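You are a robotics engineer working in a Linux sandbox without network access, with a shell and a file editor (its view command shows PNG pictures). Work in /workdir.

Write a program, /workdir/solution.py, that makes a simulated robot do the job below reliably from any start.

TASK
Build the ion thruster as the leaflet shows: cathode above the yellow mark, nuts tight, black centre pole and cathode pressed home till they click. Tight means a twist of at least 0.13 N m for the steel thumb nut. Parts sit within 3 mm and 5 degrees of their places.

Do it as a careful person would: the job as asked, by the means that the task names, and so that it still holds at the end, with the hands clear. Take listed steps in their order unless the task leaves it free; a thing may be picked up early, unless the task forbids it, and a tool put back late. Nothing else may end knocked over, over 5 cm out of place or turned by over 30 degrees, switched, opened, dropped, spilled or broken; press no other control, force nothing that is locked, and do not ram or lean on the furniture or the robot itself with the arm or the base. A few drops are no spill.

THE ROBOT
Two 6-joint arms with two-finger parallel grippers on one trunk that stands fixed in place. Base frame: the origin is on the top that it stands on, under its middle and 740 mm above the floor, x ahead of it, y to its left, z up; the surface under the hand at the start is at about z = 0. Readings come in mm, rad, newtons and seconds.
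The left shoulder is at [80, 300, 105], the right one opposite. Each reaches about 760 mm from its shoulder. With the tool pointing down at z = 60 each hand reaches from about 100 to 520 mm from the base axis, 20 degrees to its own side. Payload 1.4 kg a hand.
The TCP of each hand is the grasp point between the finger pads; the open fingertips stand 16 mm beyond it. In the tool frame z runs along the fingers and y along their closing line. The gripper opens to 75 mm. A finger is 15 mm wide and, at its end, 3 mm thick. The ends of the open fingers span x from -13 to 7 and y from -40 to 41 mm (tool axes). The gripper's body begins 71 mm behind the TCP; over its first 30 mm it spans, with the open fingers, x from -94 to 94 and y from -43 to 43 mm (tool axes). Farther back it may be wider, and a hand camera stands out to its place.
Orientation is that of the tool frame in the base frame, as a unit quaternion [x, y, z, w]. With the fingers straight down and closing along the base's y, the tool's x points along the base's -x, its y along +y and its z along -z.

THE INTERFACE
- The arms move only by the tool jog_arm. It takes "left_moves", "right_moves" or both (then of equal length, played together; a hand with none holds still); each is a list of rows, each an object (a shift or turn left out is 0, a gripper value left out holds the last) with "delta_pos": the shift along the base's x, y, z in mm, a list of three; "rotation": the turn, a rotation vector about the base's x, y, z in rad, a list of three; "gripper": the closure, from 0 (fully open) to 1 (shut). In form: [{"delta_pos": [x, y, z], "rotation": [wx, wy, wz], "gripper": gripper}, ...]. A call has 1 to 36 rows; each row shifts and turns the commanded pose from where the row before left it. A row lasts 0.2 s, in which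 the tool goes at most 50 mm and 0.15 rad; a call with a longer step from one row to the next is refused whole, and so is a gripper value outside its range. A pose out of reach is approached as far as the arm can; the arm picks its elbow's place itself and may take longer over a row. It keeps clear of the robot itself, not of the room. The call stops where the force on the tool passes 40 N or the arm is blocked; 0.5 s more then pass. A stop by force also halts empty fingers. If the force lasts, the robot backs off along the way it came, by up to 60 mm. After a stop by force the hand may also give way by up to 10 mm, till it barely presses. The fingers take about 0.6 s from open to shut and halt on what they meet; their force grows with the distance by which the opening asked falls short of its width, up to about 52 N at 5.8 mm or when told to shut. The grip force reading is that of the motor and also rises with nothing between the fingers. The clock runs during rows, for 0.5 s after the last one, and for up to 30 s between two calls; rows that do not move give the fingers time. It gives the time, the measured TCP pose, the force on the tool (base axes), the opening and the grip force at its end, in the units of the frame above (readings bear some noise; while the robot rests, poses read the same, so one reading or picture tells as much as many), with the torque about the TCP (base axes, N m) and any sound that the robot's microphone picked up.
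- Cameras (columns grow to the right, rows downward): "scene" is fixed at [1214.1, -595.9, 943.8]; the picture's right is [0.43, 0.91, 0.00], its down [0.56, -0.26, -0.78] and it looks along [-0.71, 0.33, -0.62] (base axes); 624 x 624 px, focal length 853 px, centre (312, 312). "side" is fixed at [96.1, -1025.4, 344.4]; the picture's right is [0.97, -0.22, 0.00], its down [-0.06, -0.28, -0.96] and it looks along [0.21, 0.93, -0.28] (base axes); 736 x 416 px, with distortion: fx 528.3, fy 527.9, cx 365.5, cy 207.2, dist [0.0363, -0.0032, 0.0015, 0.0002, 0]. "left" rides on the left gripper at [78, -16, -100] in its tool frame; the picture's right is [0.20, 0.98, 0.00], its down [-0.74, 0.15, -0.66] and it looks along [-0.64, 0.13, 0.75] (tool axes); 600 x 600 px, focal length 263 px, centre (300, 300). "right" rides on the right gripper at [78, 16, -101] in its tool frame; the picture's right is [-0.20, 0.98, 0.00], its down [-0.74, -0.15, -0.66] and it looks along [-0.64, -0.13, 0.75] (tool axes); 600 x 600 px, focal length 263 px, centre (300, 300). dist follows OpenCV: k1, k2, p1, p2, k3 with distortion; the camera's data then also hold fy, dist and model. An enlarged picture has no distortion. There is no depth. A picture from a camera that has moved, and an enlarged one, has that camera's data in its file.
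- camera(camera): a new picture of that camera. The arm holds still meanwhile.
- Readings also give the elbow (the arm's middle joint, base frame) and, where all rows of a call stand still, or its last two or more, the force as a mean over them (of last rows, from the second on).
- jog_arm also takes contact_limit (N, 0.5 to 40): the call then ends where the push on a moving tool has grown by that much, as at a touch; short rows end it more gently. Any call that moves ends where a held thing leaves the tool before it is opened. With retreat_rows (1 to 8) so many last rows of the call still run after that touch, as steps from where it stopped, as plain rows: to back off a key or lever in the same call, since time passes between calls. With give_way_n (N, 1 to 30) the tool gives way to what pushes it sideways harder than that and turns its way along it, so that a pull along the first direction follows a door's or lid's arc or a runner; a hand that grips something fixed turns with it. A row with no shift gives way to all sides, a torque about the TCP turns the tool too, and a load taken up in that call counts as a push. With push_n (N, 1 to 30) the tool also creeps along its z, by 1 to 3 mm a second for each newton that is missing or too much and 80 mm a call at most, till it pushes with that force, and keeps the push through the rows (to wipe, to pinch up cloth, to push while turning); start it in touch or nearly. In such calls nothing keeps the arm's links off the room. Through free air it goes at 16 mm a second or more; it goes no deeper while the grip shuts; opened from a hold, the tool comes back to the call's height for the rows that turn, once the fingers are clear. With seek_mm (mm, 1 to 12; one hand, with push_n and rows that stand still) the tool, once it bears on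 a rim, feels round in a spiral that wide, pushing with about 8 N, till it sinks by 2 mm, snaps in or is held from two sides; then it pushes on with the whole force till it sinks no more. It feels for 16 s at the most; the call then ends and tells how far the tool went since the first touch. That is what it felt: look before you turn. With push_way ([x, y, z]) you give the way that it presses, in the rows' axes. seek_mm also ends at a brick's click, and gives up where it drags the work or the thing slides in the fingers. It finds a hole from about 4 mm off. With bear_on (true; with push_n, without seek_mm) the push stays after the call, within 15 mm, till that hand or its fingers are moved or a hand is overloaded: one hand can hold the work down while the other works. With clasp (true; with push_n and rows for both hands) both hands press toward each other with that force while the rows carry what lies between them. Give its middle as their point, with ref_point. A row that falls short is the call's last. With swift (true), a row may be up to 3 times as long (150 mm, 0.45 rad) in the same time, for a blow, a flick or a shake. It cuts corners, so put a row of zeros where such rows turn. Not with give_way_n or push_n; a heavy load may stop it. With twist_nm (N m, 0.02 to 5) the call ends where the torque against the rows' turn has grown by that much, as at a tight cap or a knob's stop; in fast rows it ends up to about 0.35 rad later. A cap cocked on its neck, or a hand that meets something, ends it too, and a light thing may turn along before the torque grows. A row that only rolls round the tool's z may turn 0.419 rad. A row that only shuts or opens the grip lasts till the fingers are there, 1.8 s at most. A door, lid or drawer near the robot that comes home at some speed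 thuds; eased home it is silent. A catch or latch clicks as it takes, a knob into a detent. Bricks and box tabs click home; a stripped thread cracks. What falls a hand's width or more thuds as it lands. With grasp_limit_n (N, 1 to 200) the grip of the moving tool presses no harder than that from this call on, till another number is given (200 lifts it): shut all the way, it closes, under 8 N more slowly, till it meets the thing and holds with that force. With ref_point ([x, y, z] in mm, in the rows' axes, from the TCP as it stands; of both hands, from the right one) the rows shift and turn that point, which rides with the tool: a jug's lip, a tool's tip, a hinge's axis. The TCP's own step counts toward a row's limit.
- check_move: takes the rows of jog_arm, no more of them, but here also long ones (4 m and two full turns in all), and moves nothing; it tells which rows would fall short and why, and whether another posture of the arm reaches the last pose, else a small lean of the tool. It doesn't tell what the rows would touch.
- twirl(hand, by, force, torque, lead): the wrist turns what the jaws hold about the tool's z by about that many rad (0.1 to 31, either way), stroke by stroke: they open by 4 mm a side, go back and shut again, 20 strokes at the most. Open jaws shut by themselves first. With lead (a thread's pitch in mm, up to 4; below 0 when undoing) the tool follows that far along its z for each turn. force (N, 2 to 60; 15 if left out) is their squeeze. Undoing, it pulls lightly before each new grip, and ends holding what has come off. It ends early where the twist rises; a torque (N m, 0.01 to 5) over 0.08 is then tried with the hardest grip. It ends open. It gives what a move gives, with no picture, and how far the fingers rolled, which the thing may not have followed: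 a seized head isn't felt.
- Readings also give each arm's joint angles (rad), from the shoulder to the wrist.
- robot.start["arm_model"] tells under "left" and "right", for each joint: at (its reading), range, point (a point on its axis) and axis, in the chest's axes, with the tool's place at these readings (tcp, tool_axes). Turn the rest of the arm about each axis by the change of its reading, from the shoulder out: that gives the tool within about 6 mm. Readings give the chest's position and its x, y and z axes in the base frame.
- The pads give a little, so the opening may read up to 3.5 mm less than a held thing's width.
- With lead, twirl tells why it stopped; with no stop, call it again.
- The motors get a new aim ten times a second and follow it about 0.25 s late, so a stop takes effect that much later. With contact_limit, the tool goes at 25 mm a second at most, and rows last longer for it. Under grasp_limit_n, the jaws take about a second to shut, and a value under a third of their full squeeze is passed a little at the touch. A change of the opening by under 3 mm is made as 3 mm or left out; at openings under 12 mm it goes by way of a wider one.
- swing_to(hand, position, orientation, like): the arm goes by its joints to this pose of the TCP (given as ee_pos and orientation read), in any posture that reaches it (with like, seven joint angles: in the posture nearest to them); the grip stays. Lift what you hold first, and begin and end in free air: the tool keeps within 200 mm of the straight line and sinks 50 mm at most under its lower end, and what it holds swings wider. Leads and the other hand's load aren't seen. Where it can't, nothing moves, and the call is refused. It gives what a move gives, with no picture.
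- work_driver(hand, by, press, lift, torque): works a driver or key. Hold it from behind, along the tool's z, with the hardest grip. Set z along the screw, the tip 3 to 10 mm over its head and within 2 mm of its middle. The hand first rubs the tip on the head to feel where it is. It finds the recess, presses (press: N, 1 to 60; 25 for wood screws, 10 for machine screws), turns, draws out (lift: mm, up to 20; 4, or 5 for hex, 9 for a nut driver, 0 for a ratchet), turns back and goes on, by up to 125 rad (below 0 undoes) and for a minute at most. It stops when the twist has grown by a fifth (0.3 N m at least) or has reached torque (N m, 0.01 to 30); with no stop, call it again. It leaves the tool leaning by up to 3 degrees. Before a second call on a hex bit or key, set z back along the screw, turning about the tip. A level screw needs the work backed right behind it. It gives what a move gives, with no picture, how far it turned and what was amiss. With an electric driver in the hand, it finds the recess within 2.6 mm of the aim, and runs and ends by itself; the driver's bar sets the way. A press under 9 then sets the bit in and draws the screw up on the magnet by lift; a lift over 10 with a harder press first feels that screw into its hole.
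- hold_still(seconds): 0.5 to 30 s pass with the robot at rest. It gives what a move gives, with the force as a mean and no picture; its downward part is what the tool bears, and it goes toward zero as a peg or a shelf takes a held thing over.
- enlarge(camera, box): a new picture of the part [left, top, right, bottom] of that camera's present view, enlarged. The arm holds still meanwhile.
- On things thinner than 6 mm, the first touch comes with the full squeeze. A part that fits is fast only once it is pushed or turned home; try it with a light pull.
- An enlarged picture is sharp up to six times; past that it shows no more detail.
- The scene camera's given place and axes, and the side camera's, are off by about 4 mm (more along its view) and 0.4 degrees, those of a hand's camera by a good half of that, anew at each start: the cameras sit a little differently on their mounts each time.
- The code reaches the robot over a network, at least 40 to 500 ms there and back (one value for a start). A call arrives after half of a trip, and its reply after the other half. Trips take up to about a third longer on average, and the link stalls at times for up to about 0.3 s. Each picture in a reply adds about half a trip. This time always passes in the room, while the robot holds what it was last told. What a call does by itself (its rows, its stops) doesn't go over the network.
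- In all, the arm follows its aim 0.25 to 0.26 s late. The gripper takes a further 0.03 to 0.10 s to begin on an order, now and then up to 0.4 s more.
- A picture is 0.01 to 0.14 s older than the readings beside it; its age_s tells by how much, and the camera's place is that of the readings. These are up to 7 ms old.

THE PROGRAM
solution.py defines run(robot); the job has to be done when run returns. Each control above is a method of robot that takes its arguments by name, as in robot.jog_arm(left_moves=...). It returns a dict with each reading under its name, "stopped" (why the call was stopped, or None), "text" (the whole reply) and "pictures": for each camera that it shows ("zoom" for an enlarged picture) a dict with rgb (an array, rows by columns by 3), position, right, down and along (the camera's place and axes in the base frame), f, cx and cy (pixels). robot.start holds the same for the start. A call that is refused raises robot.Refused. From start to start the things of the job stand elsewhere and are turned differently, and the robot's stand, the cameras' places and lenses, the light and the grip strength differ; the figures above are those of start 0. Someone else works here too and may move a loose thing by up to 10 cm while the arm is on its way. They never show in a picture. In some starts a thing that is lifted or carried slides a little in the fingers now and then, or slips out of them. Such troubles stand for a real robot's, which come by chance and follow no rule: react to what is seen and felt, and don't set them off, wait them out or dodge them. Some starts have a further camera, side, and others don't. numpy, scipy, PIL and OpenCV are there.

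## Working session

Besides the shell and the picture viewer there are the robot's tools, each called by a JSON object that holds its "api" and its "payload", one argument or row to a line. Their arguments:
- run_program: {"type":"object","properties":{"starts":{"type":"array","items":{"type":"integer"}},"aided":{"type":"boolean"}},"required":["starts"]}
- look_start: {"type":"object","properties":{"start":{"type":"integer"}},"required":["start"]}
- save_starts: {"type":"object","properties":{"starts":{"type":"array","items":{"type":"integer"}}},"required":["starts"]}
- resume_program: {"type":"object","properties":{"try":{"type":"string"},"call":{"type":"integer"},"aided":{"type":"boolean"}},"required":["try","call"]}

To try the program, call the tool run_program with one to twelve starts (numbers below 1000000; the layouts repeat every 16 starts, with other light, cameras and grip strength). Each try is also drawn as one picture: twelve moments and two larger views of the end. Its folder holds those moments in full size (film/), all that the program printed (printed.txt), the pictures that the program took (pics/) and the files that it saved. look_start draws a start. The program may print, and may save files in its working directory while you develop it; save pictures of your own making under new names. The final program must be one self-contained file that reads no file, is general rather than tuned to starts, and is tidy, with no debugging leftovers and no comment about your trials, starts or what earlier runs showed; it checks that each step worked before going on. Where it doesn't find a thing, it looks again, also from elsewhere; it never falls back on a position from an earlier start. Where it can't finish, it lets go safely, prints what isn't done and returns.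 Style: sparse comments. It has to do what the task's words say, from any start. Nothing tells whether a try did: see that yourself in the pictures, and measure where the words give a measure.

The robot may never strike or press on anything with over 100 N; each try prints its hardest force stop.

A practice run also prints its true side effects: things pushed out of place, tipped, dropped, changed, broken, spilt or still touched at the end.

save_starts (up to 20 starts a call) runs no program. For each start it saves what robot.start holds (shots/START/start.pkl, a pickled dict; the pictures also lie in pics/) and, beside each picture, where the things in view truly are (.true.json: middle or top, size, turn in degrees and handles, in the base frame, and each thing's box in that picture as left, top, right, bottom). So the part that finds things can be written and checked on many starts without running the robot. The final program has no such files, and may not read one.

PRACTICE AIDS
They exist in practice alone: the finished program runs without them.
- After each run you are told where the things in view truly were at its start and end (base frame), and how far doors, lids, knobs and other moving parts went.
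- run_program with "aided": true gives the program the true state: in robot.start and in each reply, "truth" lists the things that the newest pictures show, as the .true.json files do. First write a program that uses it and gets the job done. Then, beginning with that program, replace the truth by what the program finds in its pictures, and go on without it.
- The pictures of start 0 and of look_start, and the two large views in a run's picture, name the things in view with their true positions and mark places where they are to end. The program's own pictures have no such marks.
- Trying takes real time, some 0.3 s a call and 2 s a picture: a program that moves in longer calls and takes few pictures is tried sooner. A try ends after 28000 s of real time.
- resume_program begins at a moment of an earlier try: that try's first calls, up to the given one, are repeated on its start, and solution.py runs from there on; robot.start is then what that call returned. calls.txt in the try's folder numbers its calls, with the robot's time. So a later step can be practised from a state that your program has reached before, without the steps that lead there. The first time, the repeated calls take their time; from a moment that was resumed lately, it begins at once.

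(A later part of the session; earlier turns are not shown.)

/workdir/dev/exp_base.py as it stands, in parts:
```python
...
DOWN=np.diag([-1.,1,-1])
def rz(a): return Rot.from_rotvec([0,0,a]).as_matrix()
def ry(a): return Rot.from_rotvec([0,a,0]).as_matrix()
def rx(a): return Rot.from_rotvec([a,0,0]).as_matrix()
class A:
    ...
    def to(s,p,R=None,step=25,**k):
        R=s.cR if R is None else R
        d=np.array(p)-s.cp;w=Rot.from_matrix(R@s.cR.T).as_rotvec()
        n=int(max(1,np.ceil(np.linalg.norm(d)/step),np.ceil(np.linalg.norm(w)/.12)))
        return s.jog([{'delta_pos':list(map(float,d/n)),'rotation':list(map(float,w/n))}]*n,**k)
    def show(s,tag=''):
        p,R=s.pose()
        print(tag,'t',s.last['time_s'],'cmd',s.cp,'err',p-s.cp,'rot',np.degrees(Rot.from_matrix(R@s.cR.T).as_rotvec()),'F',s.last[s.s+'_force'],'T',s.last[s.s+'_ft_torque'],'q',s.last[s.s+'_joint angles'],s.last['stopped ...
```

```bash
cd /workdir; head -60 runs/004_start3/printed.txt | cut -c1-170; ls runs/004_start3/pics
```

```text
zero t 0.9 cmd [ 397.  -298.5  129.9] err [ 0.   0.  -0.1] rot [0. 0. 0.] F [0.4, 1.1, 0.5] T [-0.02, -0.01, 0.01] q [0.003, 0.44, 0.0, 1.269, 1.443, 1.569, 0.007] None
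time_s: 0.9
left_ee_pos: [399.0, 297.9, 134.0]
left_orientation: [-0.001, 1.0, -0.002, 0.003]
left_force: [0.8, -0.4, -0.3]
left_mean force: [-0.23, -0.03, -0.31]
left_ft_torque: [0.02, 0.01, 0.01]
left_finger_gap: 75.1
left_grasp_force: 0.0
left_joint angles: [0.003, 0.435, 0.0, 1.257, 1.445, 1.567, 0.005]
left_elbow: [190.9, 299.0, 343.8]
right_ee_pos: [397.0, -298.5, 129.8]
right_orientation: [0.003, 1.0, 0.001, -0.005]
right_force: [0.4, 1.1, 0.5]
right_mean force: [0.2, -0.1, 0.2]
right_ft_torque: [-0.02, -0.01, 0.01]
right_finger_gap: 75.1
right_grasp_force: 0.0
right_joint angles: [0.003, 0.44, 0.0, 1.269, 1.443, 1.569, 0.007]
right_elbow: [193.0, -300.0, 344.1]
right joints allow a turn about the tool's z of: [2.094, -2.094]
chest position: [0.1, -0.1, 105.0]
chest axes: [[1.0, 0.0, 0.0], [0.0, 1.0, 0.0], [0.0, 0.0, 1.0]] []
zero t 1.8 cmd [ 397.  -298.5  129.9] err [ 0.   0.  -0.1] rot [0. 0. 0.] F [0.2, 0.4, 0.4] T [0.02, 0.0, -0.01] q [0.003, 0.44, 0.0, 1.269, 1.443, 1.569, 0.007] None
move t 3.4 cmd [ 330. -200.  140.] err [ 0.1  0.5 -0.8] rot [ 0.12 -0.12  0.23] F [1.0, 0.6, 0.4] T [0.04, 0.01, 0.01] q [0.307, 0.229, 0.0, 1.515, 1.405, 1.566, 0.307] N
zero t 4.3 cmd [ 330. -200.  140.] err [ 0.1  0.5 -0.8] rot [ 0.12 -0.12  0.34] F [1.3, 0.0, -0.2] T [0.04, -0.02, 0.0] q [0.307, 0.229, 0.0, 1.515, 1.405, 1.566, 0.307] 
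zero t 5.6 cmd [ 330. -200.  140.] err [ 0.1  0.5 -0.8] rot [ 0.12 -0.12  0.34] F [0.9, -0.1, 0.4] T [0.01, -0.01, 0.0] q [0.307, 0.229, 0.0, 1.515, 1.405, 1.566, 0.307] 
ax0 1 t 6.5 cmd [ 331. -200.  140.] err [-0.2  0.2 -0.2] rot [ 0.12 -0.12  0.23] F [-2.3, -0.6, -0.9] T [0.03, 0.0, -0.03] q [0.305, 0.23, 0.0, 1.51, 1.408, 1.566, 0.307]
ax0 1 t 7.3 cmd [ 332. -200.  140.] err [-0.  -0.1 -0. ] rot [ 0.11 -0.12  0.11] F [-0.6, -0.5, -1.2] T [0.01, 0.02, -0.01] q [0.304, 0.236, 0.0, 1.503, 1.408, 1.566, 0.3
ax0 1 t 8.3 cmd [ 333. -200.  140.] err [ 0.5  0.9 -0. ] rot [ 0.11 -0.12  0.11] F [-1.3, 0.5, -0.2] T [0.02, -0.01, -0.04] q [0.304, 0.241, 0.0, 1.496, 1.41, 1.566, 0.30
ax0 1 t 9.2 cmd [ 334. -200.  140.] err [0.3 0.8 0.2] rot [ 0.11 -0.23 -0.  ] F [-2.4, -1.1, -1.9] T [-0.02, -0.05, 0.02] q [0.304, 0.244, 0.0, 1.492, 1.412, 1.566, 0.307
ax0 1 t 10.1 cmd [ 335. -200.  140.] err [0.7 0.6 0.3] rot [ 0.11 -0.11 -0.  ] F [-0.7, -0.6, -1.0] T [0.01, -0.01, -0.02] q [0.302, 0.25, 0.0, 1.485, 1.414, 1.566, 0.307
ax0 1 t 10.9 cmd [ 336. -200.  140.] err [ 0.3  0.6 -0. ] rot [ 0.11 -0.11 -0.  ] F [-1.7, -0.2, -2.4] T [0.01, -0.01, -0.07] q [0.3, 0.251, 0.0, 1.484, 1.414, 1.566, 0.3
ax0 1 t 11.8 cmd [ 337. -200.  140.] err [ 0.7  0.3 -0.1] rot [ 0.11 -0.11 -0.12] F [-1.6, 0.0, -0.3] T [0.01, 0.02, 0.02] q [0.298, 0.257, 0.0, 1.477, 1.415, 1.566, 0.30
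ax0 1 t 12.8 cmd [ 338. -200.  140.] err [-0.3  0.3 -0.1] rot [ 0.11 -0.11 -0.12] F [-2.0, -0.3, -1.4] T [0.0, 0.02, 0.01] q [0.298, 0.257, 0.0, 1.477, 1.415, 1.566, 0.30
ax0 -1 t 13.7 cmd [ 337. -200.  140.] err [ 0.7  0.3 -0.1] rot [ 0.11 -0.11 -0.12] F [-0.2, -0.4, 0.3] T [0.02, -0.01, -0.02] q [0.298, 0.257, 0.0, 1.477, 1.415, 1.566, 0
ax0 -1 t 14.6 cmd [ 336. -200.  140.] err [ 1.2  0.6 -0.3] rot [ 0.11 -0.11 -0.  ] F [0.6, -0.8, 0.6] T [0.01, 0.01, 0.04] q [0.3, 0.257, 0.0, 1.478, 1.415, 1.566, 0.305]
ax0 -1 t 15.4 cmd [ 335. -200.  140.] err [ 0.5  0.5 -0.6] rot [ 0.   -0.    0.11] F [0.4, -0.6, 0.6] T [0.0, 0.0, 0.01] q [0.302, 0.251, 0.0, 1.485, 1.414, 1.566, 0.305]
ax0 -1 t 16.3 cmd [ 334. -200.  140.] err [-0.2  0.4 -0.6] rot [0.   0.11 0.11] F [1.2, 0.1, -0.3] T [0.03, -0.02, 0.02] q [0.304, 0.246, 0.0, 1.492, 1.414, 1.566, 0.305]
ax0 -1 t 17.2 cmd [ 333. -200.  140.] err [-0.3  0.  -0.8] rot [0.   0.11 0.23] F [1.2, 1.1, 0.7] T [0.04, 0.02, -0.01] q [0.304, 0.243, 0.0, 1.499, 1.412, 1.566, 0.305] 
ax0 -1 t 18.1 cmd [ 332. -200.  140.] err [-0.5  0.3 -0.7] rot [0.   0.11 0.23] F [0.7, 0.5, 0.1] T [-0.01, -0.02, 0.01] q [0.305, 0.237, 0.0, 1.504, 1.412, 1.566, 0.307]
ax0 -1 t 19.0 cmd [ 331. -200.  140.] err [-1.1 -0.1 -1. ] rot [0.   0.23 0.23] F [1.7, -0.2, 0.8] T [-0.02, 0.05, 0.02] q [0.305, 0.232, 0.0, 1.513, 1.41, 1.566, 0.307] 
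ax0 -1 t 19.9 cmd [ 330. -200.  140.] err [-0.1 -0.1 -1. ] rot [0.   0.23 0.23] F [1.2, -0.1, 0.0] T [0.01, 0.03, 0.02] q [0.305, 0.232, 0.0, 1.513, 1.41, 1.566, 0.307] N
ax1 1 t 20.8 cmd [ 330. -199.  140.] err [-0.2 -0.6 -0.7] rot [0.   0.23 0.23] F [0.6, -0.3, -0.2] T [-0.01, 0.01, 0.02] q [0.307, 0.232, 0.0, 1.511, 1.41, 1.566, 0.309] 
ax1 1 t 21.6 cmd [ 330. -198.  140.] err [-0.4 -0.4 -0.6] rot [0.   0.11 0.23] F [-0.1, -1.0, -0.5] T [0.01, -0.02, 0.04] q [0.311, 0.232, 0.0, 1.511, 1.41, 1.566, 0.312]
ax1 1 t 22.5 cmd [ 330. -197.  140.] err [-0.5 -0.1 -0.7] rot [0.   0.11 0.23] F [-0.8, -0.8, -0.9] T [-0.01, 0.03, -0.01] q [0.314, 0.232, 0.0, 1.51, 1.408, 1.566, 0.316
ax1 1 t 23.4 cmd [ 330. -196.  140.] err [-0.   0.4 -0.5] rot [ 0.   -0.    0.23] F [0.4, 0.5, 0.0] T [0.0, -0.04, -0.03] q [0.319, 0.234, 0.0, 1.508, 1.408, 1.566, 0.319
ax1 1 t 24.3 cmd [ 330. -195.  140.] err [-0.4  0.2 -0.5] rot [ 0.   -0.    0.23] F [-0.2, 0.4, -1.2] T [0.01, -0.02, 0.0] q [0.321, 0.234, 0.0, 1.508, 1.408, 1.566, 0.32
ax1 1 t 25.2 cmd [ 330. -194.  140.] err [ 0.3  0.2 -0.4] rot [ 0.12 -0.    0.23] F [-1.0, -1.1, -0.6] T [0.04, 0.01, 0.05] q [0.323, 0.237, 0.0, 1.503, 1.41, 1.566, 0.32
ax1 1 t 26.1 cmd [ 330. -193.  140.] err [-0.   0.2 -0.3] rot [ 0.12 -0.    0.23] F [-0.6, -0.9, -0.6] T [0.0, 0.04, -0.01] q [0.326, 0.237, 0.0, 1.503, 1.41, 1.566, 0.32
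ax1 1 t 27.0 cmd [ 330. -192.  140.] err [ 0.2  0.6 -0.1] rot [ 0.12 -0.    0.11] F [-1.7, 0.5, -0.6] T [-0.01, -0.01, 0.0] q [0.33, 0.239, 0.0, 1.501, 1.41, 1.566, 0.332
ax1 -1 t 27.9 cmd [ 330. -193.  140.] err [-0.6  0.4 -1.1] rot [0.   0.11 0.  ] F [1.1, 0.0, 0.2] T [-0.01, 0.01, 0.02] q [0.326, 0.237, 0.0, 1.506, 1.408, 1.566, 0.332] 
ax1 -1 t 28.8 cmd [ 330. -194.  140.] err [-0.6  0.8 -1.3] rot [0.   0.11 0.  ] F [0.4, 0.6, 0.6] T [-0.01, -0.01, 0.01] q [0.325, 0.237, 0.0, 1.508, 1.408, 1.566, 0.332]
ax1 -1 t 29.7 cmd [ 330. -195.  140.] err [-0.1  1.3 -0.9] rot [0.   0.11 0.  ] F [-0.5, 0.5, -1.1] T [0.0, -0.01, -0.02] q [0.323, 0.237, 0.0, 1.504, 1.41, 1.566, 0.33] 
ax1 -1 t 30.6 cmd [ 330. -196.  140.] err [ 0.6  1.6 -0. ] rot [ 0.11 -0.11 -0.  ] F [-0.2, -0.5, -0.9] T [0.02, -0.01, 0.04] q [0.319, 0.237, 0.0, 1.501, 1.41, 1.566, 0.
ax1 -1 t 31.5 cmd [ 330. -197.  140.] err [0.8 1.4 0.4] rot [ 0.11 -0.11 -0.  ] F [0.8, 0.8, 0.7] T [0.0, -0.01, -0.01] q [0.316, 0.236, 0.0, 1.501, 1.412, 1.566, 0.325] 
ax1 -1 t 32.4 cmd [ 330. -198.  140.] err [0.3 1.  0.3] rot [0. 0. 0.] F [2.6, 0.5, 0.3] T [-0.01, -0.03, 0.01] q [0.314, 0.234, 0.0, 1.504, 1.412, 1.566, 0.319] None
ax1 -1 t 33.2 cmd [ 330. -199.  140.] err [-0.4  0.5 -0. ] rot [-0.    0.11 -0.11] F [0.8, 1.2, 0.0] T [0.02, 0.0, -0.02] q [0.311, 0.232, 0.0, 1.51, 1.412, 1.566, 0.316]
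ax1 -1 t 34.1 cmd [ 330. -200.  140.] err [-0.9  1.  -0.6] rot [ 0.    0.23 -0.11] F [0.8, 0.7, 1.3] T [0.01, 0.0, -0.04] q [0.309, 0.23, 0.0, 1.513, 1.41, 1.566, 0.314] 
ax2 1 t 35.0 cmd [ 330. -200.  141.] err [-0.   0.7 -0.9] rot [0.   0.11 0.  ] F [-1.6, -0.4, -0.5] T [0.01, -0.03, -0.02] q [0.307, 0.23, 0.0, 1.51, 1.412, 1.566, 0.312]
000_left.json
000_left.png
000_right.json
000_right.png
000_scene.json
000_scene.png
000_side.json
000_side.png
063_right.json
063_right.png
064_zoom.json
064_zoom.png
```

```bash
cd /workdir; cat dev/exp_base.py > solution.py; cat >> solution.py <<'EOF'
def run(robot):
    log=[]
    for side,sg in (('right',1),('left',-1)):
        a=A(robot,side);home=a.cp.copy()
        F=np.array([375,-25,0.]);base=np.array([60,-300*sg,0.])
        az=np.arctan2(*(F-base)[1::-1])
        poses=[(0,0,135,0,0,0),(-30,0,150,0,0,0),(0,0,135,0,0,0),(30,0,135,0,0.1,0),(0,0,135,0,0,0),(0,40,135,0,0,0),(0,0,135,0,0,0),(0,-40,135,0,0,0),(0,0,135,0,0,0),
          (0,0,135,.7,0,0),(0,0,135,1.5,0,0),(0,0,135,.7,0,0),(0,0,135,0,0,0),(0,0,135,-.7,0,0),(0,0,135,-1.5,0,0),(0,0,135,-.7,0,0),(0,0,135,0,0,0),
          (0,0,160,0,.25,0),(20,0,160,0,.5,0),(0,0,160,0,.2,.4),(0,0,160,0,.2,-.4),(0,0,180,1.5,.2,.4),(0,0,180,-1.5,.2,-.4),(-20,0,200,0,.3,0)]
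        if side=='left': poses=[poses[i] for i in (0,1,3,5,7,10,14,17,18,19,20,21,22)]
        for dr,dt,z,roll,lean,tl in poses:
            p=F+rz(az)@np.array([dr,dt,z])
            R=rz(az)@ry(-lean)@rx(tl)@rz(roll)@DOWN
            a.to(p,R);a.show()
            r=robot.camera(camera=side);c=r['pictures'][side]
            d=F+[0,0,40]-c['position'];z=d@c['along'];u=c['f']*(d@c['right'])/z+300;v=c['f']*(d@c['down'])/z+300
            u=int(np.clip(u,150,450));v=int(np.clip(v,150,450))
            r2=robot.enlarge(camera=side,box=[u-150,v-150,u+150,v+150])
            log.append(dict(side=side,last={k:v for k,v in a.last.items() if k!='pictures'},pic=c,zoom=r2['pictures']['zoom']))
        a.to(home+[0,0,10],DOWN)
    pickle.dump(log,open('cal3.pkl','wb'))
EOF
```

```text
(no output)
```

{"api": "run_program", "payload": {
  "starts": [3]
}}

```text
start 3: the program ran to its end; ended at 110 s after 113 calls; force stops 0; side effects: none; picture: runs/005_start3/film.png
truly, at the start (base frame, mm): small coil middle [406.0, 188.0, 23.0], turned -92.0 degrees; ceramic channel middle [240.0, -222.0, 28.0], turned -97.0 degrees; anode ring middle [375.0, -233.0, 13.0], turned -97.0 degrees; large coil middle [409.0, 263.0, 26.0], turned -92.0 degrees; large coil middle [403.0, 113.0, 26.0], turned -92.0 degrees; large coil middle [483.0, 225.0, 26.0], turned -92.0 degrees; large coil middle [479.0, 145.0, 26.0], turned -92.0 degrees; pole plate middle [343.0, -352.0, 16.0], turned -97.0 degrees; steel thumb nut middle [331.0, 270.0, 12.0], turned -92.0 degrees; steel thumb nut middle [329.0, 218.0, 12.0], turned -92.0 degrees; steel thumb nut middle [327.0, 166.0, 12.0], turned -92.0 degrees; steel thumb nut middle [325.0, 114.0, 12.0], turned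 -92.0 degrees; centre pole middle [226.0, -303.0, 12.0], turned -97.0 degrees; hollow cathode middle [272.0, -137.0, 8.0], turned -82.0 degrees; blue kit tray middle [298.0, -302.0, 6.0], turned -97.0 degrees; black kit tray middle [406.0, 188.0, 6.0], turned -92.0 degrees
truly, at the end (base frame, mm): small coil middle [406.0, 188.0, 23.0], turned -92.0 degrees; ceramic channel middle [240.0, -222.0, 28.0], turned -97.0 degrees; anode ring middle [375.0, -233.0, 13.0], turned -97.0 degrees; large coil middle [409.0, 263.0, 26.0], turned -92.0 degrees; large coil middle [403.0, 113.0, 26.0], turned -92.0 degrees; large coil middle [483.0, 225.0, 26.0], turned -92.0 degrees; large coil middle [479.0, 145.0, 26.0], turned -92.0 degrees; pole plate middle [343.0, -352.0, 16.0], turned -97.0 degrees; steel thumb nut middle [331.0, 270.0, 12.0], turned -92.0 degrees; steel thumb nut middle [329.0, 218.0, 12.0], turned -92.0 degrees; steel thumb nut middle [327.0, 166.0, 12.0], turned -92.0 degrees; steel thumb nut middle [325.0, 114.0, 12.0], turned -92.0 degrees; centre pole middle [226.0, -303.0, 12.0], turned -97.0 degrees; hollow cathode middle [272.0, -137.0, 8.0], turned -82.0 degrees; blue kit tray middle [298.0, -302.0, 6.0], turned -97.0 degrees; cathode holder middle [218.0, -371.0, 16.0], turned -97.0 degrees
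85, 1.953, 1.587] None
 t 60.0 cmd [359.93 -38.15 200.  ] err [  4.37 -73.85  -4.5 ] rot [  2.62   1.63 -10.87] F [-2.3, -1.7, -1.8] T [0.0, -0.02, 0.01] q [0.527, 0.258, 0.0, 1.241, 1.339, 1.518, 0.016] None
 t 65.7 cmd [375. -25. 135.] err [  8.9 136.1  -0.4] rot [-0.59 -0.5  18.96] F [1.5, -0.2, 0.4] T [0.0, -0.01, -0.02] q [0.52, 0.6, 0.0, 1.0, 1.527, 1.569, 0.052] None
 t 67.4 cmd [354.12  -3.46 150.  ] err [  9.18 136.66  -2.9 ] rot [-0.15 -0.06 19.07] F [1.4, -1.0, 0.5] T [0.03, -0.02, 0.04] q [0.497, 0.48, 0.0, 1.14, 1.52, 1.569, 0.031] None
 t 69.3 cmd [395.88 -46.54 135.  ] err [ 10.32 136.34  -3.2 ] rot [-1.21  1.09 18.94] F [-2.8, 2.6, -0.8] T [0.04, -0.01, -0.02] q [0.529, 0.651, 0.0, 0.92, 1.471, 1.548, 0.061] None
 t 71.2 cmd [403.72   2.84 135.  ] err [  6.28 128.36  -4.8 ] rot [-1.11 -1.15 19.29] F [2.5, -0.2, 1.3] T [0.01, 0.01, 0.01] q [0.449, 0.649, 0.0, 0.934, 1.529, 1.567, -0.014] None
 t 73.2 cmd [346.28 -52.84 135.  ] err [  6.22 128.54  -4.3 ] rot [-1.08 -0.79 19.07] F [1.8, -0.2, 0.6] T [0.02, 0.04, 0.0] q [0.634, 0.546, 0.0, 1.098, 1.473, 1.567, 0.166] None
 t 77.1 cmd [375. -25. 135.] err [  5.5 127.4  -3.4] rot [ 1.24 -1.39 18.87] F [1.8, -0.7, 0.8] T [0.0, 0.01, -0.05] q [0.449, 0.414, 0.0, 1.292, 1.429, 1.6, 1.478] None
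 t 83.4 cmd [375. -25. 135.] err [  6.9 128.7  -4.1] rot [-1.18  1.24 19.41] F [2.3, -1.3, 0.1] T [0.0, 0.02, 0.01] q [0.648, 0.454, 0.0, 1.239, 1.449, 1.541, -1.314] None
 t 87.3 cmd [375. -25. 160.] err [  6.8 127.5  -4. ] rot [-4.4   2.49 18.28] F [-0.6, 0.3, -1.3] T [0.03, 0.03, -0.02] q [0.511, 0.342, 0.0, 1.288, 1.244, 1.494, 0.051] None
 t 89.1 cmd [388.92 -39.36 160.  ] err [  6.48 127.76  -4.1 ] rot [-7.14  5.54 16.49] F [2.1, 0.0, 0.3] T [0.01, -0.01, -0.03] q [0.494, 0.185, 0.0, 1.543, 0.913, 1.424, 0.061] None
 t 91.4 cmd [375. -25. 160.] err [  6.2 127.3  -3.3] rot [-9.14 -3.55 16.42] F [1.4, -1.2, 0.4] T [-0.07, -0.01, -0.01] q [0.689, 0.314, 0.0, 1.354, 1.196, 1.941, 0.202] None
 t 94.1 cmd [375. -25. 160.] err [  6.1 128.6  -4.2] rot [ 1.7   6.4  18.07] F [-3.7, 1.0, -1.6] T [0.02, -0.07, -0.01] q [0.368, 0.552, 0.0, 1.045, 1.504, 1.121, -0.12] None
 t 98.1 cmd [375. -25. 180.] err [  6.3 127.7  -4.5] rot [-6.84 -4.08 17.26] F [-1.7, 2.6, -1.4] T [-0.02, 0.0, -0.03] q [0.607, 0.143, 0.0, 1.496, 1.222, 1.951, 1.627] None
 t 104.5 cmd [375. -25. 180.] err [  5.3 127.   -5.1] rot [ 0.86  9.06 20.34] F [-0.8, 0.7, -0.6] T [-0.04, -0.04, -0.01] q [0.454, 0.379, 0.0, 1.168, 1.52, 1.093, -1.478] None
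```

```bash
cd /workdir; head -27 runs/005_start3/printed.txt | cut -c1-200; ls runs/005_start3/; python3 -c "
import pickle,numpy as np,cv2
L=pickle.load(open('runs/005_start3/cal3.pkl','rb'))
cv2.imwrite('pics/a.png',np.vstack([np.hstack([L[i]['pic']['rgb'],L[i]['zoom']['rgb']]) for i in (0,20)])[...,::-1])
"
```

```text
 t 2.5 cmd [375. -25. 135.] err [  5.1 -74.1  -4.4] rot [  0.44  -0.2  -11.21] F [-2.4, -1.3, -0.5] T [0.01, 0.01, 0.02] q [0.555, 0.618, 0.0, 0.99, 1.527, 1.567, 0.033] None
 t 4.2 cmd [352.4  -44.73 150.  ] err [  6.3  -74.17  -4.8 ] rot [  0.3   -0.13 -11.33] F [-0.9, -0.1, -0.4] T [0.02, -0.04, -0.04] q [0.541, 0.49, 0.0, 1.131, 1.515, 1.569, 0.021] None
 t 5.8 cmd [375. -25. 135.] err [  4.8 -74.5  -3.7] rot [  0.19  -0.17 -11.1 ] F [-1.6, -1.1, -0.2] T [-0.01, -0.01, 0.01] q [0.555, 0.621, 0.0, 0.981, 1.534, 1.569, 0.031] None
 t 7.5 cmd [397.6   -5.27 135.  ] err [  4.9  -76.53  -3.  ] rot [  0.69   0.78 -11.02] F [-1.6, -1.1, -1.1] T [-0.04, 0.01, 0.02] q [0.559, 0.661, 0.0, 0.901, 1.482, 1.557, 0.035] None
 t 9.2 cmd [375. -25. 135.] err [  4.2 -74.4  -4.2] rot [  0.42  -0.46 -10.99] F [2.3, 1.7, 1.9] T [-0.01, -0.03, 0.01] q [0.557, 0.613, 0.0, 0.995, 1.524, 1.569, 0.031] None
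 t 10.9 cmd [348.69   5.13 135.  ] err [  3.41 -74.03  -3.8 ] rot [  0.44  -0.2  -10.85] F [0.2, 0.4, 1.1] T [-0.03, 0.02, 0.01] q [0.653, 0.59, 0.0, 1.033, 1.513, 1.569, 0.126] None
 t 12.6 cmd [375. -25. 135.] err [  4.  -74.8  -3.2] rot [  0.44  -0.2  -11.58] F [-1.8, -0.9, -1.0] T [-0.01, -0.03, -0.03] q [0.555, 0.613, 0.0, 0.995, 1.527, 1.567, 0.038] None
 t 14.4 cmd [401.31 -55.13 135.  ] err [  3.89 -76.37  -7.1 ] rot [  0.31  -0.5  -11.21] F [3.3, 0.5, 1.5] T [-0.01, 0.03, 0.0] q [0.461, 0.646, 0.0, 0.955, 1.531, 1.571, -0.059] None
 t 16.2 cmd [375. -25. 135.] err [  5.4 -73.5  -4.6] rot [  0.46  -0.56 -10.99] F [0.3, -0.4, 0.0] T [0.03, 0.01, 0.01] q [0.557, 0.616, 0.0, 0.993, 1.522, 1.569, 0.033] None
 t 18.6 cmd [375. -25. 135.] err [  5.9 -74.5  -4.1] rot [  0.07  -0.09 -11.43] F [1.4, 0.9, -0.6] T [0.01, 0.0, -0.01] q [0.623, 0.585, 0.0, 1.042, 1.513, 1.569, -0.595] None
 t 21.2 cmd [375. -25. 135.] err [  5.2 -74.5  -4. ] rot [  0.1    0.21 -11.49] F [1.7, 1.6, 0.5] T [0.02, -0.02, -0.01] q [0.672, 0.45, 0.0, 1.246, 1.447, 1.567, -1.346] None
 t 23.9 cmd [375. -25. 135.] err [  4.7 -74.2  -3.5] rot [  0.56  -0.12 -10.86] F [-1.5, -1.6, -0.4] T [-0.02, -0.02, 0.0] q [0.625, 0.572, 0.0, 1.058, 1.503, 1.567, -0.604] None
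 t 26.4 cmd [375. -25. 135.] err [  4.2 -73.6  -3.5] rot [  0.16  -0.43 -10.96] F [2.1, 1.1, 0.8] T [-0.02, 0.0, 0.01] q [0.56, 0.618, 0.0, 0.986, 1.531, 1.573, 0.033] None
 t 28.9 cmd [375. -25. 135.] err [  4.8 -74.2  -4.2] rot [  0.12  -0.34 -10.88] F [3.0, 1.5, 2.0] T [0.02, 0.04, 0.01] q [0.489, 0.567, 0.0, 1.07, 1.501, 1.573, 0.661] None
 t 31.6 cmd [375. -25. 135.] err [  4.5 -74.3  -4.8] rot [ -0.04  -0.11 -10.72] F [3.0, 1.5, 1.4] T [-0.01, 0.05, 0.04] q [0.445, 0.433, 0.0, 1.274, 1.433, 1.573, 1.417] None
 t 34.3 cmd [375. -25. 135.] err [  5.4 -75.2  -3.8] rot [  0.12  -0.34 -11.46] F [-1.5, -0.7, 0.0] T [0.0, -0.05, -0.03] q [0.485, 0.565, 0.0, 1.072, 1.499, 1.573, 0.668] None
 t 36.7 cmd [375. -25. 135.] err [  5.6 -75.2  -4. ] rot [  0.27  -0.39 -11.58] F [-0.2, 0.2, -0.6] T [-0.06, 0.05, 0.0] q [0.553, 0.616, 0.0, 0.99, 1.527, 1.571, 0.037] None
 t 38.7 cmd [375. -25. 160.] err [  4.9 -73.9  -4.2] rot [  2.27   1.76 -11.09] F [-2.2, -1.4, -0.9] T [0.0, -0.03, 0.01] q [0.538, 0.361, 0.0, 1.26, 1.271, 1.525, 0.026] None
 t 40.6 cmd [390.07 -11.85 160.  ] err [  4.63 -73.55  -3.4 ] rot [ 3.97  3.39 -9.88] F [2.1, 0.5, 0.7] T [-0.03, 0.07, 0.0] q [0.531, 0.195, 0.0, 1.517, 0.935, 1.484, 0.028] None
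 t 42.9 cmd [375. -25. 160.] err [  4.7 -74.3  -4.6] rot [ -1.18   4.46 -10.37] F [2.7, 0.8, 0.0] T [-0.06, -0.01, 0.0] q [0.387, 0.541, 0.0, 1.056, 1.489, 1.127, -0.159] None
 t 45.6 cmd [375. -25. 160.] err [  4.5 -73.9  -3.3] rot [ 4.56 -2.09 -9.75] F [1.8, 2.0, 1.4] T [0.02, 0.08, -0.03] q [0.714, 0.384, 0.0, 1.262, 1.286, 1.969, 0.183] None
 t 49.6 cmd [375. -25. 180.] err [  4.5 -75.8  -5.3] rot [ -1.37   4.59 -10.38] F [-1.2, -0.5, -0.1] T [0.0, -0.01, 0.0] q [0.478, 0.339, 0.0, 1.22, 1.485, 1.136, -1.557] None
 t 56.1 cmd [375. -25. 180.] err [  4.5 -73.8  -4. ] rot [ 4.26 -2.18 -9.94] F [-1.0, -0.8, -0.4] T [0.05, -0.01, 0.03] q [0.618, 0.19, 0.0, 1.424, 1.285, 1.953, 1.587] None
 t 60.0 cmd [359.93 -38.15 200.  ] err [  4.37 -73.85  -4.5 ] rot [  2.62   1.63 -10.87] F [-2.3, -1.7, -1.8] T [0.0, -0.02, 0.01] q [0.527, 0.258, 0.0, 1.241, 1.339, 1.518, 0.016] None
 t 65.7 cmd [375. -25. 135.] err [  8.9 136.1  -0.4] rot [-0.59 -0.5  18.96] F [1.5, -0.2, 0.4] T [0.0, -0.01, -0.02] q [0.52, 0.6, 0.0, 1.0, 1.527, 1.569, 0.052] None
 t 67.4 cmd [354.12  -3.46 150.  ] err [  9.18 136.66  -2.9 ] rot [-0.15 -0.06 19.07] F [1.4, -1.0, 0.5] T [0.03, -0.02, 0.04] q [0.497, 0.48, 0.0, 1.14, 1.52, 1.569, 0.031] None
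 t 69.3 cmd [395.88 -46.54 135.  ] err [ 10.32 136.34  -3.2 ] rot [-1.21  1.09 18.94] F [-2.8, 2.6, -0.8] T [0.04, -0.01, -0.02] q [0.529, 0.651, 0.0, 0.92, 1.471, 1.548, 0.061] None
cal3.pkl
calls.txt
film
film.png
pics
printed.txt
solution.py
```

View /workdir/pics/a.png

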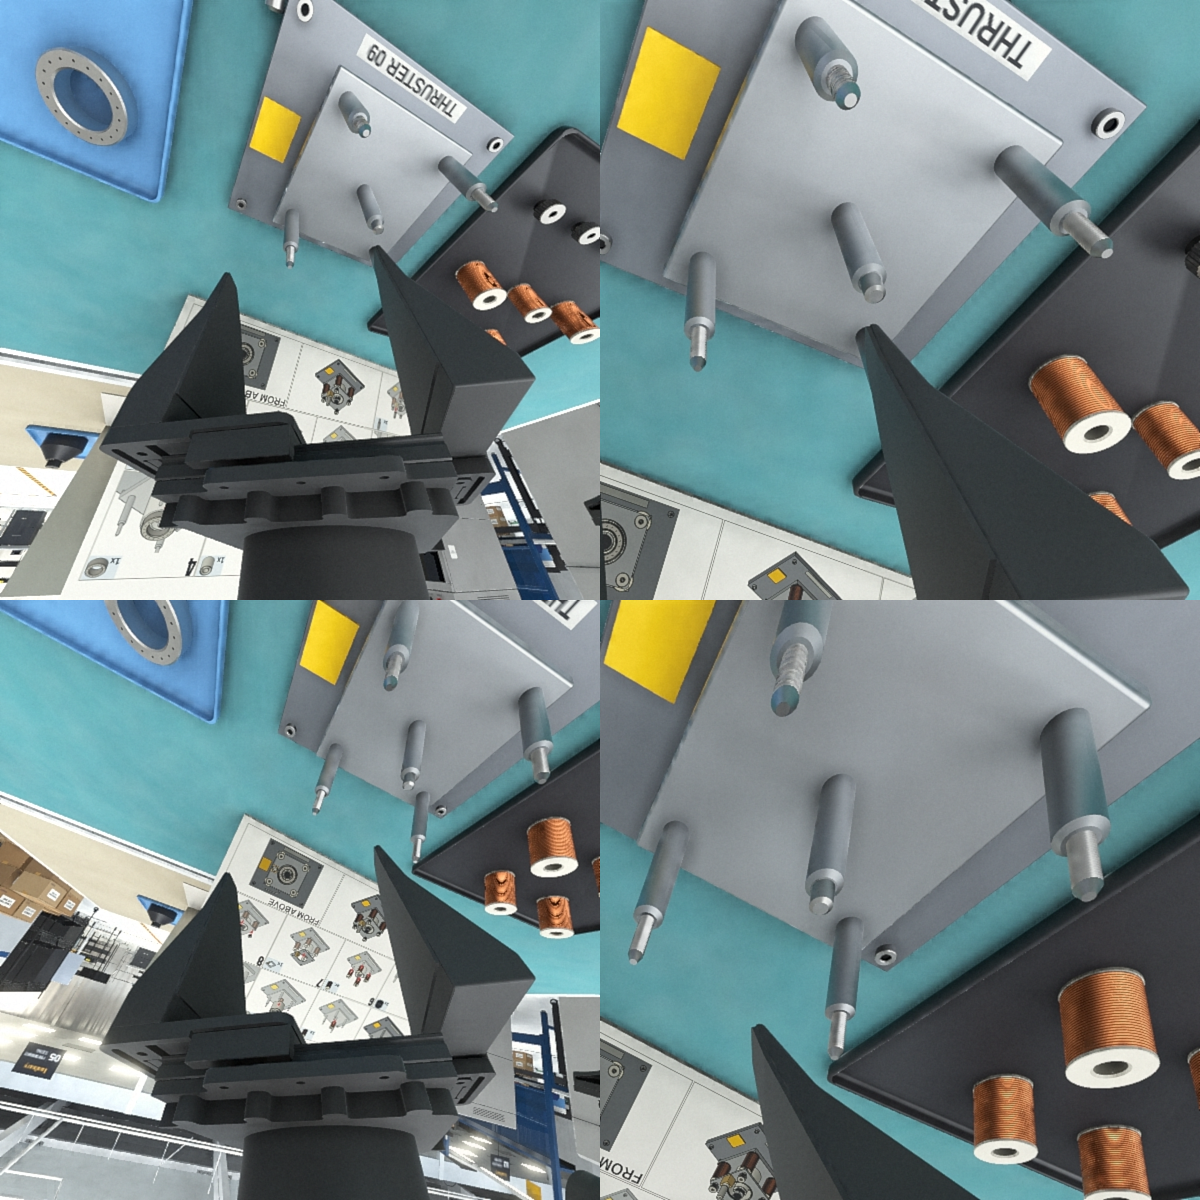

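```bash
cd /workdir/dev; cat > ba0.py <<'EOF'
import numpy as np,json,pickle
from scipy.optimize import least_squares
from scipy.spatial.transform import Rotation as Rot
np.set_printoptions(precision=2,suppress=True,linewidth=200)
L=pickle.load(open('../runs/005_start3/cal3.pkl','rb'))
sc=json.load(open('../runs/002_start3/pics/005_zoom.json'))
# fixture frame: +x toward yellow mark, +y away from label
names='bx by bz dx dz sx sy sz yx0 yx1 yy p tip ctip'.split()
d0=np.array([75,62,8,46,30,67,54,10,50,74,14,37,95,80.])
def pts(d):
    bx,by,bz,dx,dz,sx,sy,sz,yx0,yx1,yy,p,tip,ctip=d
    o={}
    for n,(a,b) in dict(mp=(-1,1),pp=(1,1),mm=(-1,-1),pm=(1,-1)).items():
        o['b'+n]=[a*bx,b*by,bz];o['d'+n]=[a*dx,b*dx,dz];o['s'+n]=[a*sx,b*sy,sz];o['y'+n]=[yx0 if a<0 else yx1,b*yy,bz];o['t'+n]=[a*p,b*p,tip];o['f'+n]=[a*p,b*p,dz]
    o['tc']=[0,0,ctip];o['fc']=[0,0,dz]
    return o
obs=[(sc,dict(bmp=(162,64),bpp=(599,168),bmm=(70,408),dmp=(243,108),dpp=(506,170),dmm=(180,357),dpm=(452,423),ymp=(498,280),ypp=(567,296),ypm=(551,377),ymm=(482,360),smp=(181,87),spp=(571,180),smm=(102,385),spm=(509,486),tmp=(277,78),tpp=(491,129),tmm=(226,282),tpm=(447,336),tc=(358,212),fmp=(267,142),fpp=(473,191),fmm=(219,336),fpm=(430,387),fc=(347,262))),
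(L[0]['pic'],dict(bmm=(514,135),bpp=(228,208),spm=(305,9),smm=(495,145),spp=(241,204),dpm=(339,66),dmm=(462,144),dpp=(275,220),ypm=(264,96),ymm=(301,117),ymp=(283,164),ypp=(249,146),tpm=(365,132),tmm=(494,208),tpp=(290,264),tc=(378,229))),
(L[0]['zoom'],dict(bmm=(547,106),smm=(508,124),dmm=(463,143),dpp=(64,279),ypm=(46,27),ymm=(121,65),ymp=(85,160),ypp=(17,125),tpm=(251,100),tmm=(507,252),tpp=(98,366),tc=(276,294))),
(L[20]['zoom'],dict(dmm=(551,104),dpp=(38,241),ymp=(73,102),ypp=(2,66),smp=(285,357),tpp=(34,361),tmm=(488,296),tmp=(235,456),tc=(223,308),tpm=(185,109)))]
def res(x):
    d=x[:14];o=pts(d);R=Rot.from_rotvec([0,0,x[16]]).as_matrix();out=[]
    for i,(c,ob) in enumerate(obs):
        e=x[17+6*i:23+6*i];Rc=np.array([c['right'],c['down'],c['along']])@Rot.from_rotvec(e[3:]).as_matrix().T
        for k,uv in ob.items():
            q=Rc@(R@o[k]+[x[14],x[15],0]-c['position']-e[:3]);out+=list(q[:2]/q[2]*c['f']+[c['cx'],c['cy']]-uv)
        out+=list(e[:3]/(3 if i==0 else 15))+list(e[3:]/(.005 if i==0 else .1))
    out.append((d[2]-8)*3)
    return np.array(out)
r=least_squares(res,np.r_[d0,375,-25,-1.6,np.zeros(24)])
print(dict(zip(names,r.x[:14].round(2))),r.x[14:17],r.x[17:].reshape(-1,6)*[1,1,1,57.3,57.3,57.3],r.fun.std())
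EOF
python3 ba0.py
```

```text
{'bx': np.float64(84.24), 'by': np.float64(69.22), 'bz': np.float64(8.01), 'dx': np.float64(49.15), 'dz': np.float64(33.15), 'sx': np.float64(74.68), 'sy': np.float64(59.83), 'sz': np.float64(11.28), 'yx0': np.float64(55.96), 'yx1': np.float64(81.75), 'yy': np.float64(15.95), 'p': np.float64(38.05), 'tip': np.float64(95.47), 'ctip': np.float64(85.59)} [364.62 -53.45  -1.66] [[  0.02  -0.26   0.31   0.08  -0.26  -0.02]
 [ -0.7    0.92 -11.07   1.88  -4.72   1.59]
 [  0.09   1.46 -13.1    1.55  -4.57   1.96]
 [  0.14   4.04  -9.11   1.27  -3.84   1.54]] 1.338372054125415
```

```bash
cd /workdir/dev; cat > core0.py <<'EOF'
import numpy as np, cv2, pickle, json
from scipy.spatial.transform import Rotation as Rot
from scipy.optimize import least_squares
np.set_printoptions(precision=2,suppress=True,linewidth=200)
def rot(v): return Rot.from_rotvec(v).as_matrix()
def rz(a): return rot([0,0,a])
def frame(R=None,p=(0,0,0)):
    T=np.eye(4)
    if R is not None: T[:3,:3]=R
    T[:3,3]=p
    return T
inv=np.linalg.inv
def app(T,P): return np.asarray(P)@T[:3,:3].T+T[:3,3]
class Pic:
    def __init__(s,d):
        s.rgb=d['rgb'];s.f=d['f'];s.c=np.array([d['cx'],d['cy']])-.5
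        s.T=frame(Rot.from_matrix(np.array([d['right'],d['down'],d['along']]).T).as_matrix(),d['position'])
        s.im=cv2.GaussianBlur(s.rgb.astype('f'),(0,0),.7)
    def px(s,Q): return Q[...,:2]/np.maximum(Q[...,2:],1)*s.f+s.c
def ring(c,r,n):
    a=(np.arange(n)+.5)*2*np.pi/n;u=np.c_[np.cos(a),np.sin(a),0*a]
    return np.array(c)+r*u,np.c_[-u[:,1],u[:,0],0*a]
def line(a,b,n):
    a,b=np.array(a,float),np.array(b,float);t=(np.arange(n)[:,None]+1)/(n+1)
    return a+t*(b-a),np.tile((b-a)/np.linalg.norm(b-a),(n,1))
def rect(x0,x1,y0,y1,z,n):
    c=[(x0,y0,z),(x1,y0,z),(x1,y1,z),(x0,y1,z)]
    return [line(c[i],c[(i+1)%4],n) for i in range(4)]
def flanks(c,r,z0,z1,eye,n):
    d=eye[:2]-c[:2];a=np.arctan2(d[1],d[0]);b=np.arccos(min(1,r/np.linalg.norm(d)))
    return [line([c[0]+r*np.cos(a+k*b),c[1]+r*np.sin(a+k*b),z0],[c[0]+r*np.cos(a+k*b),c[1]+r*np.sin(a+k*b),z1],n) for k in (1,-1)]
def hidden(P,eye,cyls,boxes):
    d=eye-P;h=np.zeros(len(P),bool)
    for x,y,r,z0,z1 in cyls:
        o=P[:,:2]-(x,y);a=(d[:,:2]**2).sum(1)+1e-9;b=(o*d[:,:2]).sum(1);q=b*b-a*((o*o).sum(1)-r*r);w=np.sqrt(np.maximum(q,0))
        t0,t1=(z0-P[:,2])/d[:,2],(z1-P[:,2])/d[:,2]
        h|=np.maximum(np.maximum((-b-w)/a,np.minimum(t0,t1)),0)<np.minimum(np.minimum((-b+w)/a,np.maximum(t0,t1)),1)
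    for lo,hi in boxes:
        t0,t1=(np.array(lo)-P)/d,(np.array(hi)-P)/d
        h|=np.maximum(np.minimum(t0,t1).max(1),0)<np.minimum(np.maximum(t0,t1).min(1),1)
    return h
def search(pic,uv,n,R,K=4,thr=3):
    t=np.c_[-n[:,1],n[:,0]];s=np.arange(-R-2,R+2.1,.5);prof=0
    for k in (-2,-1,0,1,2):
        q=(uv[:,None]+s[None,:,None]*n[:,None]+k*t[:,None]).astype('f')
        prof=prof+cv2.remap(pic.im,q[...,0],q[...,1],cv2.INTER_LINEAR,borderMode=cv2.BORDER_REPLICATE)/5
    g=np.sqrt(((prof[:,2:]-prof[:,:-2])**2).mean(2));s=s[1:-1]
    a,b,c=g[:,:-2],g[:,1:-1],g[:,2:]
    pk=(b>a)&(b>=c)&(b>thr)&(b>.2*g.max(1,keepdims=True))
    off=s[1:-1]+.25*(a-c)/np.minimum(a-2*b+c,-1e-6)
    ix=np.argsort(-b*pk,1)[:,:K];ok=np.take_along_axis(pk,ix,1)
    return np.where(ok,np.take_along_axis(off,ix,1),1e3),np.take_along_axis(b,ix,1)
EOF
cat > fixdim.py <<'EOF'
from core0 import *
import sys
L=pickle.load(open('../runs/005_start3/cal3.pkl','rb'))
D=dict(bx=85,by=70,bz=8,b0=0,dx=49.5,dz=33.5,sx=75.5,sy=60.5,sz=11.3,sr=4.5,si=2.2,yx0=56.5,yx1=82.5,yy=16,yz=8.1,p=38.4,pr=5,ph=77,tr=3,th=93,tip=96.3,tipr=1.5,ch=77,cr=3,cth=84,ctip=86.3,ctr=2,lx=40,ly0=-67,ly1=-53)
names=list(D)
def model(d,eye):
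    g=dict(zip(names,d));E=[];tag=[]
    def add(t,*e):
        for x in e:E.append(x);tag.extend([t]*len(x[0]))
    add('base',*rect(-g['bx'],g['bx'],-g['by'],g['by'],g['bz'],30))
    add('foot',*rect(-g['bx'],g['bx'],-g['by'],g['by'],g['b0'],10))
    add('deck',*rect(-g['dx'],g['dx'],-g['dx'],g['dx'],g['dz'],20))
    add('yel',*rect(g['yx0'],g['yx1'],-g['yy'],g['yy'],g['yz'],8))
    add('lab',*rect(-g['lx'],g['lx'],g['ly0'],g['ly1'],g['yz'],8))
    cy=[];bx=[((-g['bx']+.2,-g['by']+.2,0),(g['bx']-.2,g['by']-.2,g['bz']-.2)),((-g['dx']+.2,-g['dx']+.2,g['dz']-6),(g['dx']-.2,g['dx']-.2,g['dz']-.2))]
    for a in (1,-1):
        for b in (1,-1):
            add('screw',ring([a*g['sx'],b*g['sy'],g['sz']],g['sr'],10),ring([a*g['sx'],b*g['sy'],g['sz']],g['si'],8))
            c=np.array([a*g['p'],b*g['p']])
            add('post',*flanks(c,g['pr'],38,74,eye,8));add('stud',*flanks(c,g['tr'],80,91,eye,4))
            add('pring',ring([*c,g['ph']],g['pr'],12),ring([*c,g['dz']],g['pr'],12));add('tip',ring([*c,g['tip']],g['tipr'],6),ring([*c,g['th']],g['tr'],8))
            cy+=[(*c,g['pr']-.1,30,g['ph']-.1),(*c,g['tr']-.1,30,g['th']-.1)]
    c=np.zeros(2);add('post',*flanks(c,g['pr'],38,72,eye,8));add('cen',ring([0,0,g['ch']],g['pr'],12),ring([0,0,g['cth']],g['cr'],12),ring([0,0,g['ctip']],g['ctr'],8),*flanks(c,g['cr'],79,83,eye,2))
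    cy+=[(0,0,g['pr']-.1,30,g['ch']-.1),(0,0,g['cr']-.1,30,g['cth']-.1)]
    return np.vstack([e[0] for e in E]),np.vstack([e[1] for e in E]),cy,bx,np.array(tag)
def delta(e): return frame(rot(e[3:]/100),e[:3])
def corr(pic,M,d,R):
    eye=inv(M)[:3,3];P,T,cy,bx,tag=model(d,eye)
    uv=pic.px(app(M,P));t=pic.px(app(M,P+.1*T))-uv;t/=np.linalg.norm(t,axis=1)[:,None];n=np.c_[t[:,1],-t[:,0]]
    ok=~hidden(P,eye,cy,bx)&(uv.min(1)>3)&(uv.max(1)<596)
    off,st=search(pic,uv[ok],n[ok],R)
    return eye,P,ok,uv[ok],n[ok],off,tag
def fit(pic,M,d,scales):
    for R in scales:
        eye,P,ok,uv,n,off,tag=corr(pic,M,d,R);P=P[ok];e=np.zeros(6)
        f=lambda e:((pic.px(app(M@delta(e),P))-uv)*n).sum(1)
        J=np.array([(f(e+1e-3*k)-f(e))/1e-3 for k in np.eye(6)]).T
        for it in range(8):
            r=off-f(e)[:,None];r=r[np.arange(len(r)),np.abs(r).argmin(1)];c=R*(1-.06*it)
            w=np.maximum(1-(r/c)**2,0)**2
            e=e+np.linalg.solve(J.T@(J*w[:,None])+np.eye(6)*.01,J.T@(w*r))
        M=M@delta(e)
    return M,np.mean(np.abs(r)<1.)
def draw(pic,M,d,k=2):
    eye,P,ok,uv,n,off,tag=corr(pic,M,d,3);im=cv2.resize(pic.rgb,None,fx=k,fy=k,interpolation=cv2.INTER_CUBIC)
    for q,o in zip(uv,np.abs(off).min(1)): cv2.circle(im,tuple(np.round((q+.5)*k-.5).astype(int)),1,(0,255,0) if o<1 else (255,0,0),-1)
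    return im
if __name__=='__main__':
    d=np.array(list(D.values()),float);F=frame(rz(-1.66),[364.6,-53.4,0]);V=[]
    for i,l in enumerate(L):
        pic=Pic(l['pic']);best=(None,0)
        s=l['side'];tcp=np.array(l['last'][s+'_ee_pos']);az=l['last'][s+'_joint angles'][0]*(1 if s=='right' else -1)
        for a in (0,2,4,6):
          for b in (-2,0,2):
            E=frame(None,tcp)@frame(rz(az)@rot([np.radians(b),-np.radians(a),0])@rz(-az))@frame(None,-tcp)
            M,q=fit(pic,inv(E@pic.T)@F,d,(16,10,6,3,2))
            if q>best[1]:best=(M,q)
        z=Pic(l['zoom']);M,q=fit(z,best[0],d,(4,3,2));print(i,round(best[1],2),round(q,2),end=' | ')
        V.append((i,best[0],best[1],M,q))
    pickle.dump(V,open('V.pkl','wb'))
    cv2.imwrite('../pics/a.png',draw(Pic(L[0]['zoom']),V[0][3],d)[...,::-1])
EOF
time python3 fixdim.py
```

```text
0 0.77 0.57 | 1 0.76 0.61 | 2 0.74 0.56 | 3 0.73 0.57 | 4 0.73 0.59 | 5 0.73 0.56 | 6 0.75 0.58 | 7 0.78 0.6 | 8 0.75 0.59 | 9 0.81 0.63 | 10 0.78 0.69 | 11 0.79 0.64 | 12 0.76 0.58 | 13 0.77 0.64 | 14 0.81 0.69 | 15 0.78 0.63 | 16 0.74 0.57 | 17 0.79 0.63 | 18 0.72 0.55 | 19 0.83 0.65 | 20 0.75 0.61 | 21 0.8 0.75 | 22 0.74 0.65 | 23 0.81 0.65 | 24 0.71 0.56 | 25 0.74 0.57 | 26 0.69 0.57 | 27 0.74 0.66 | 28 0.7 0.56 | 29 0.99 0.97 | 30 0.8 0.67 | 31 0.77 0.57 | 32 0.77 0.52 | 33 0.68 0.61 | 34 0.81 0.71 | 35 1.0 1.0 | 36 0.82 0.7 | 
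real	0m17.683s
user	0m17.599s
sys	0m0.236s
```

```bash
cd /workdir/dev; cat > fixdim2.py <<'EOF'
from fixdim import *
V=pickle.load(open('V.pkl','rb'));d=np.array(list(D.values()),float)
use=[v for v in V if v[0] not in (29,35)]
pics=[Pic(L[v[0]]['zoom']) for v in use];Ms=[v[3] for v in use];nd=len(d)
for R in (6,5,4,3,3,2,2,1.5):
    H=np.eye(nd)*.01;g=np.zeros(nd);keep=[]
    for k,pic in enumerate(pics):
        Ms[k],q=fit(pic,Ms[k],d,(R,));M=Ms[k]
        eye,P,ok,uv,n,off,tag=corr(pic,M,d,R)
        f=lambda e,dd:((pic.px(app(M@delta(e),model(dd,eye)[0][ok] if dd is not None else P[ok]))-uv)*n).sum(1)
        A=np.array([f(1e-3*u,None)/1e-3 for u in np.eye(6)]).T;B=np.array([f(np.zeros(6),d+1e-3*u)/1e-3 for u in np.eye(nd)]).T
        r=off[np.arange(len(off)),np.abs(off).argmin(1)];w=np.maximum(1-(r/R)**2,0)
        A*=w[:,None];B*=w[:,None];r=np.where(w>0,r*w,0)
        Q=np.linalg.qr(A)[0];B=B-Q@(Q.T@B);H+=B.T@B;g+=B.T@r
    for nme,val in (('bz',8),('bx',85)):
        i=names.index(nme);H[i,i]+=1e7;g[i]+=1e7*(val-d[i])
    d=d+np.linalg.solve(H,g)
print({k:float(round(v,2)) for k,v in zip(names,d)})
pickle.dump((d,[(v[0],M) for v,M in zip(use,Ms)]),open('V2.pkl','wb'))
cv2.imwrite('../pics/a.png',draw(pics[0],Ms[0],d)[...,::-1])
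EOF
time python3 fixdim2.py
```

```text
{'bx': 85.0, 'by': 70.07, 'bz': 8.0, 'b0': -3.18, 'dx': 49.65, 'dz': 36.08, 'sx': 75.77, 'sy': 60.49, 'sz': 12.11, 'sr': 4.32, 'si': 2.13, 'yx0': 56.56, 'yx1': 82.69, 'yy': 16.11, 'yz': 9.79, 'p': 38.34, 'pr': 5.01, 'ph': 78.99, 'tr': 2.5, 'th': 95.88, 'tip': 98.71, 'tipr': 1.18, 'ch': 79.0, 'cr': 3.02, 'cth': 87.63, 'ctip': 88.59, 'ctr': 1.92, 'lx': 39.58, 'ly0': -67.48, 'ly1': -52.11}
real	0m27.174s
user	0m27.067s
sys	0m0.268s
```

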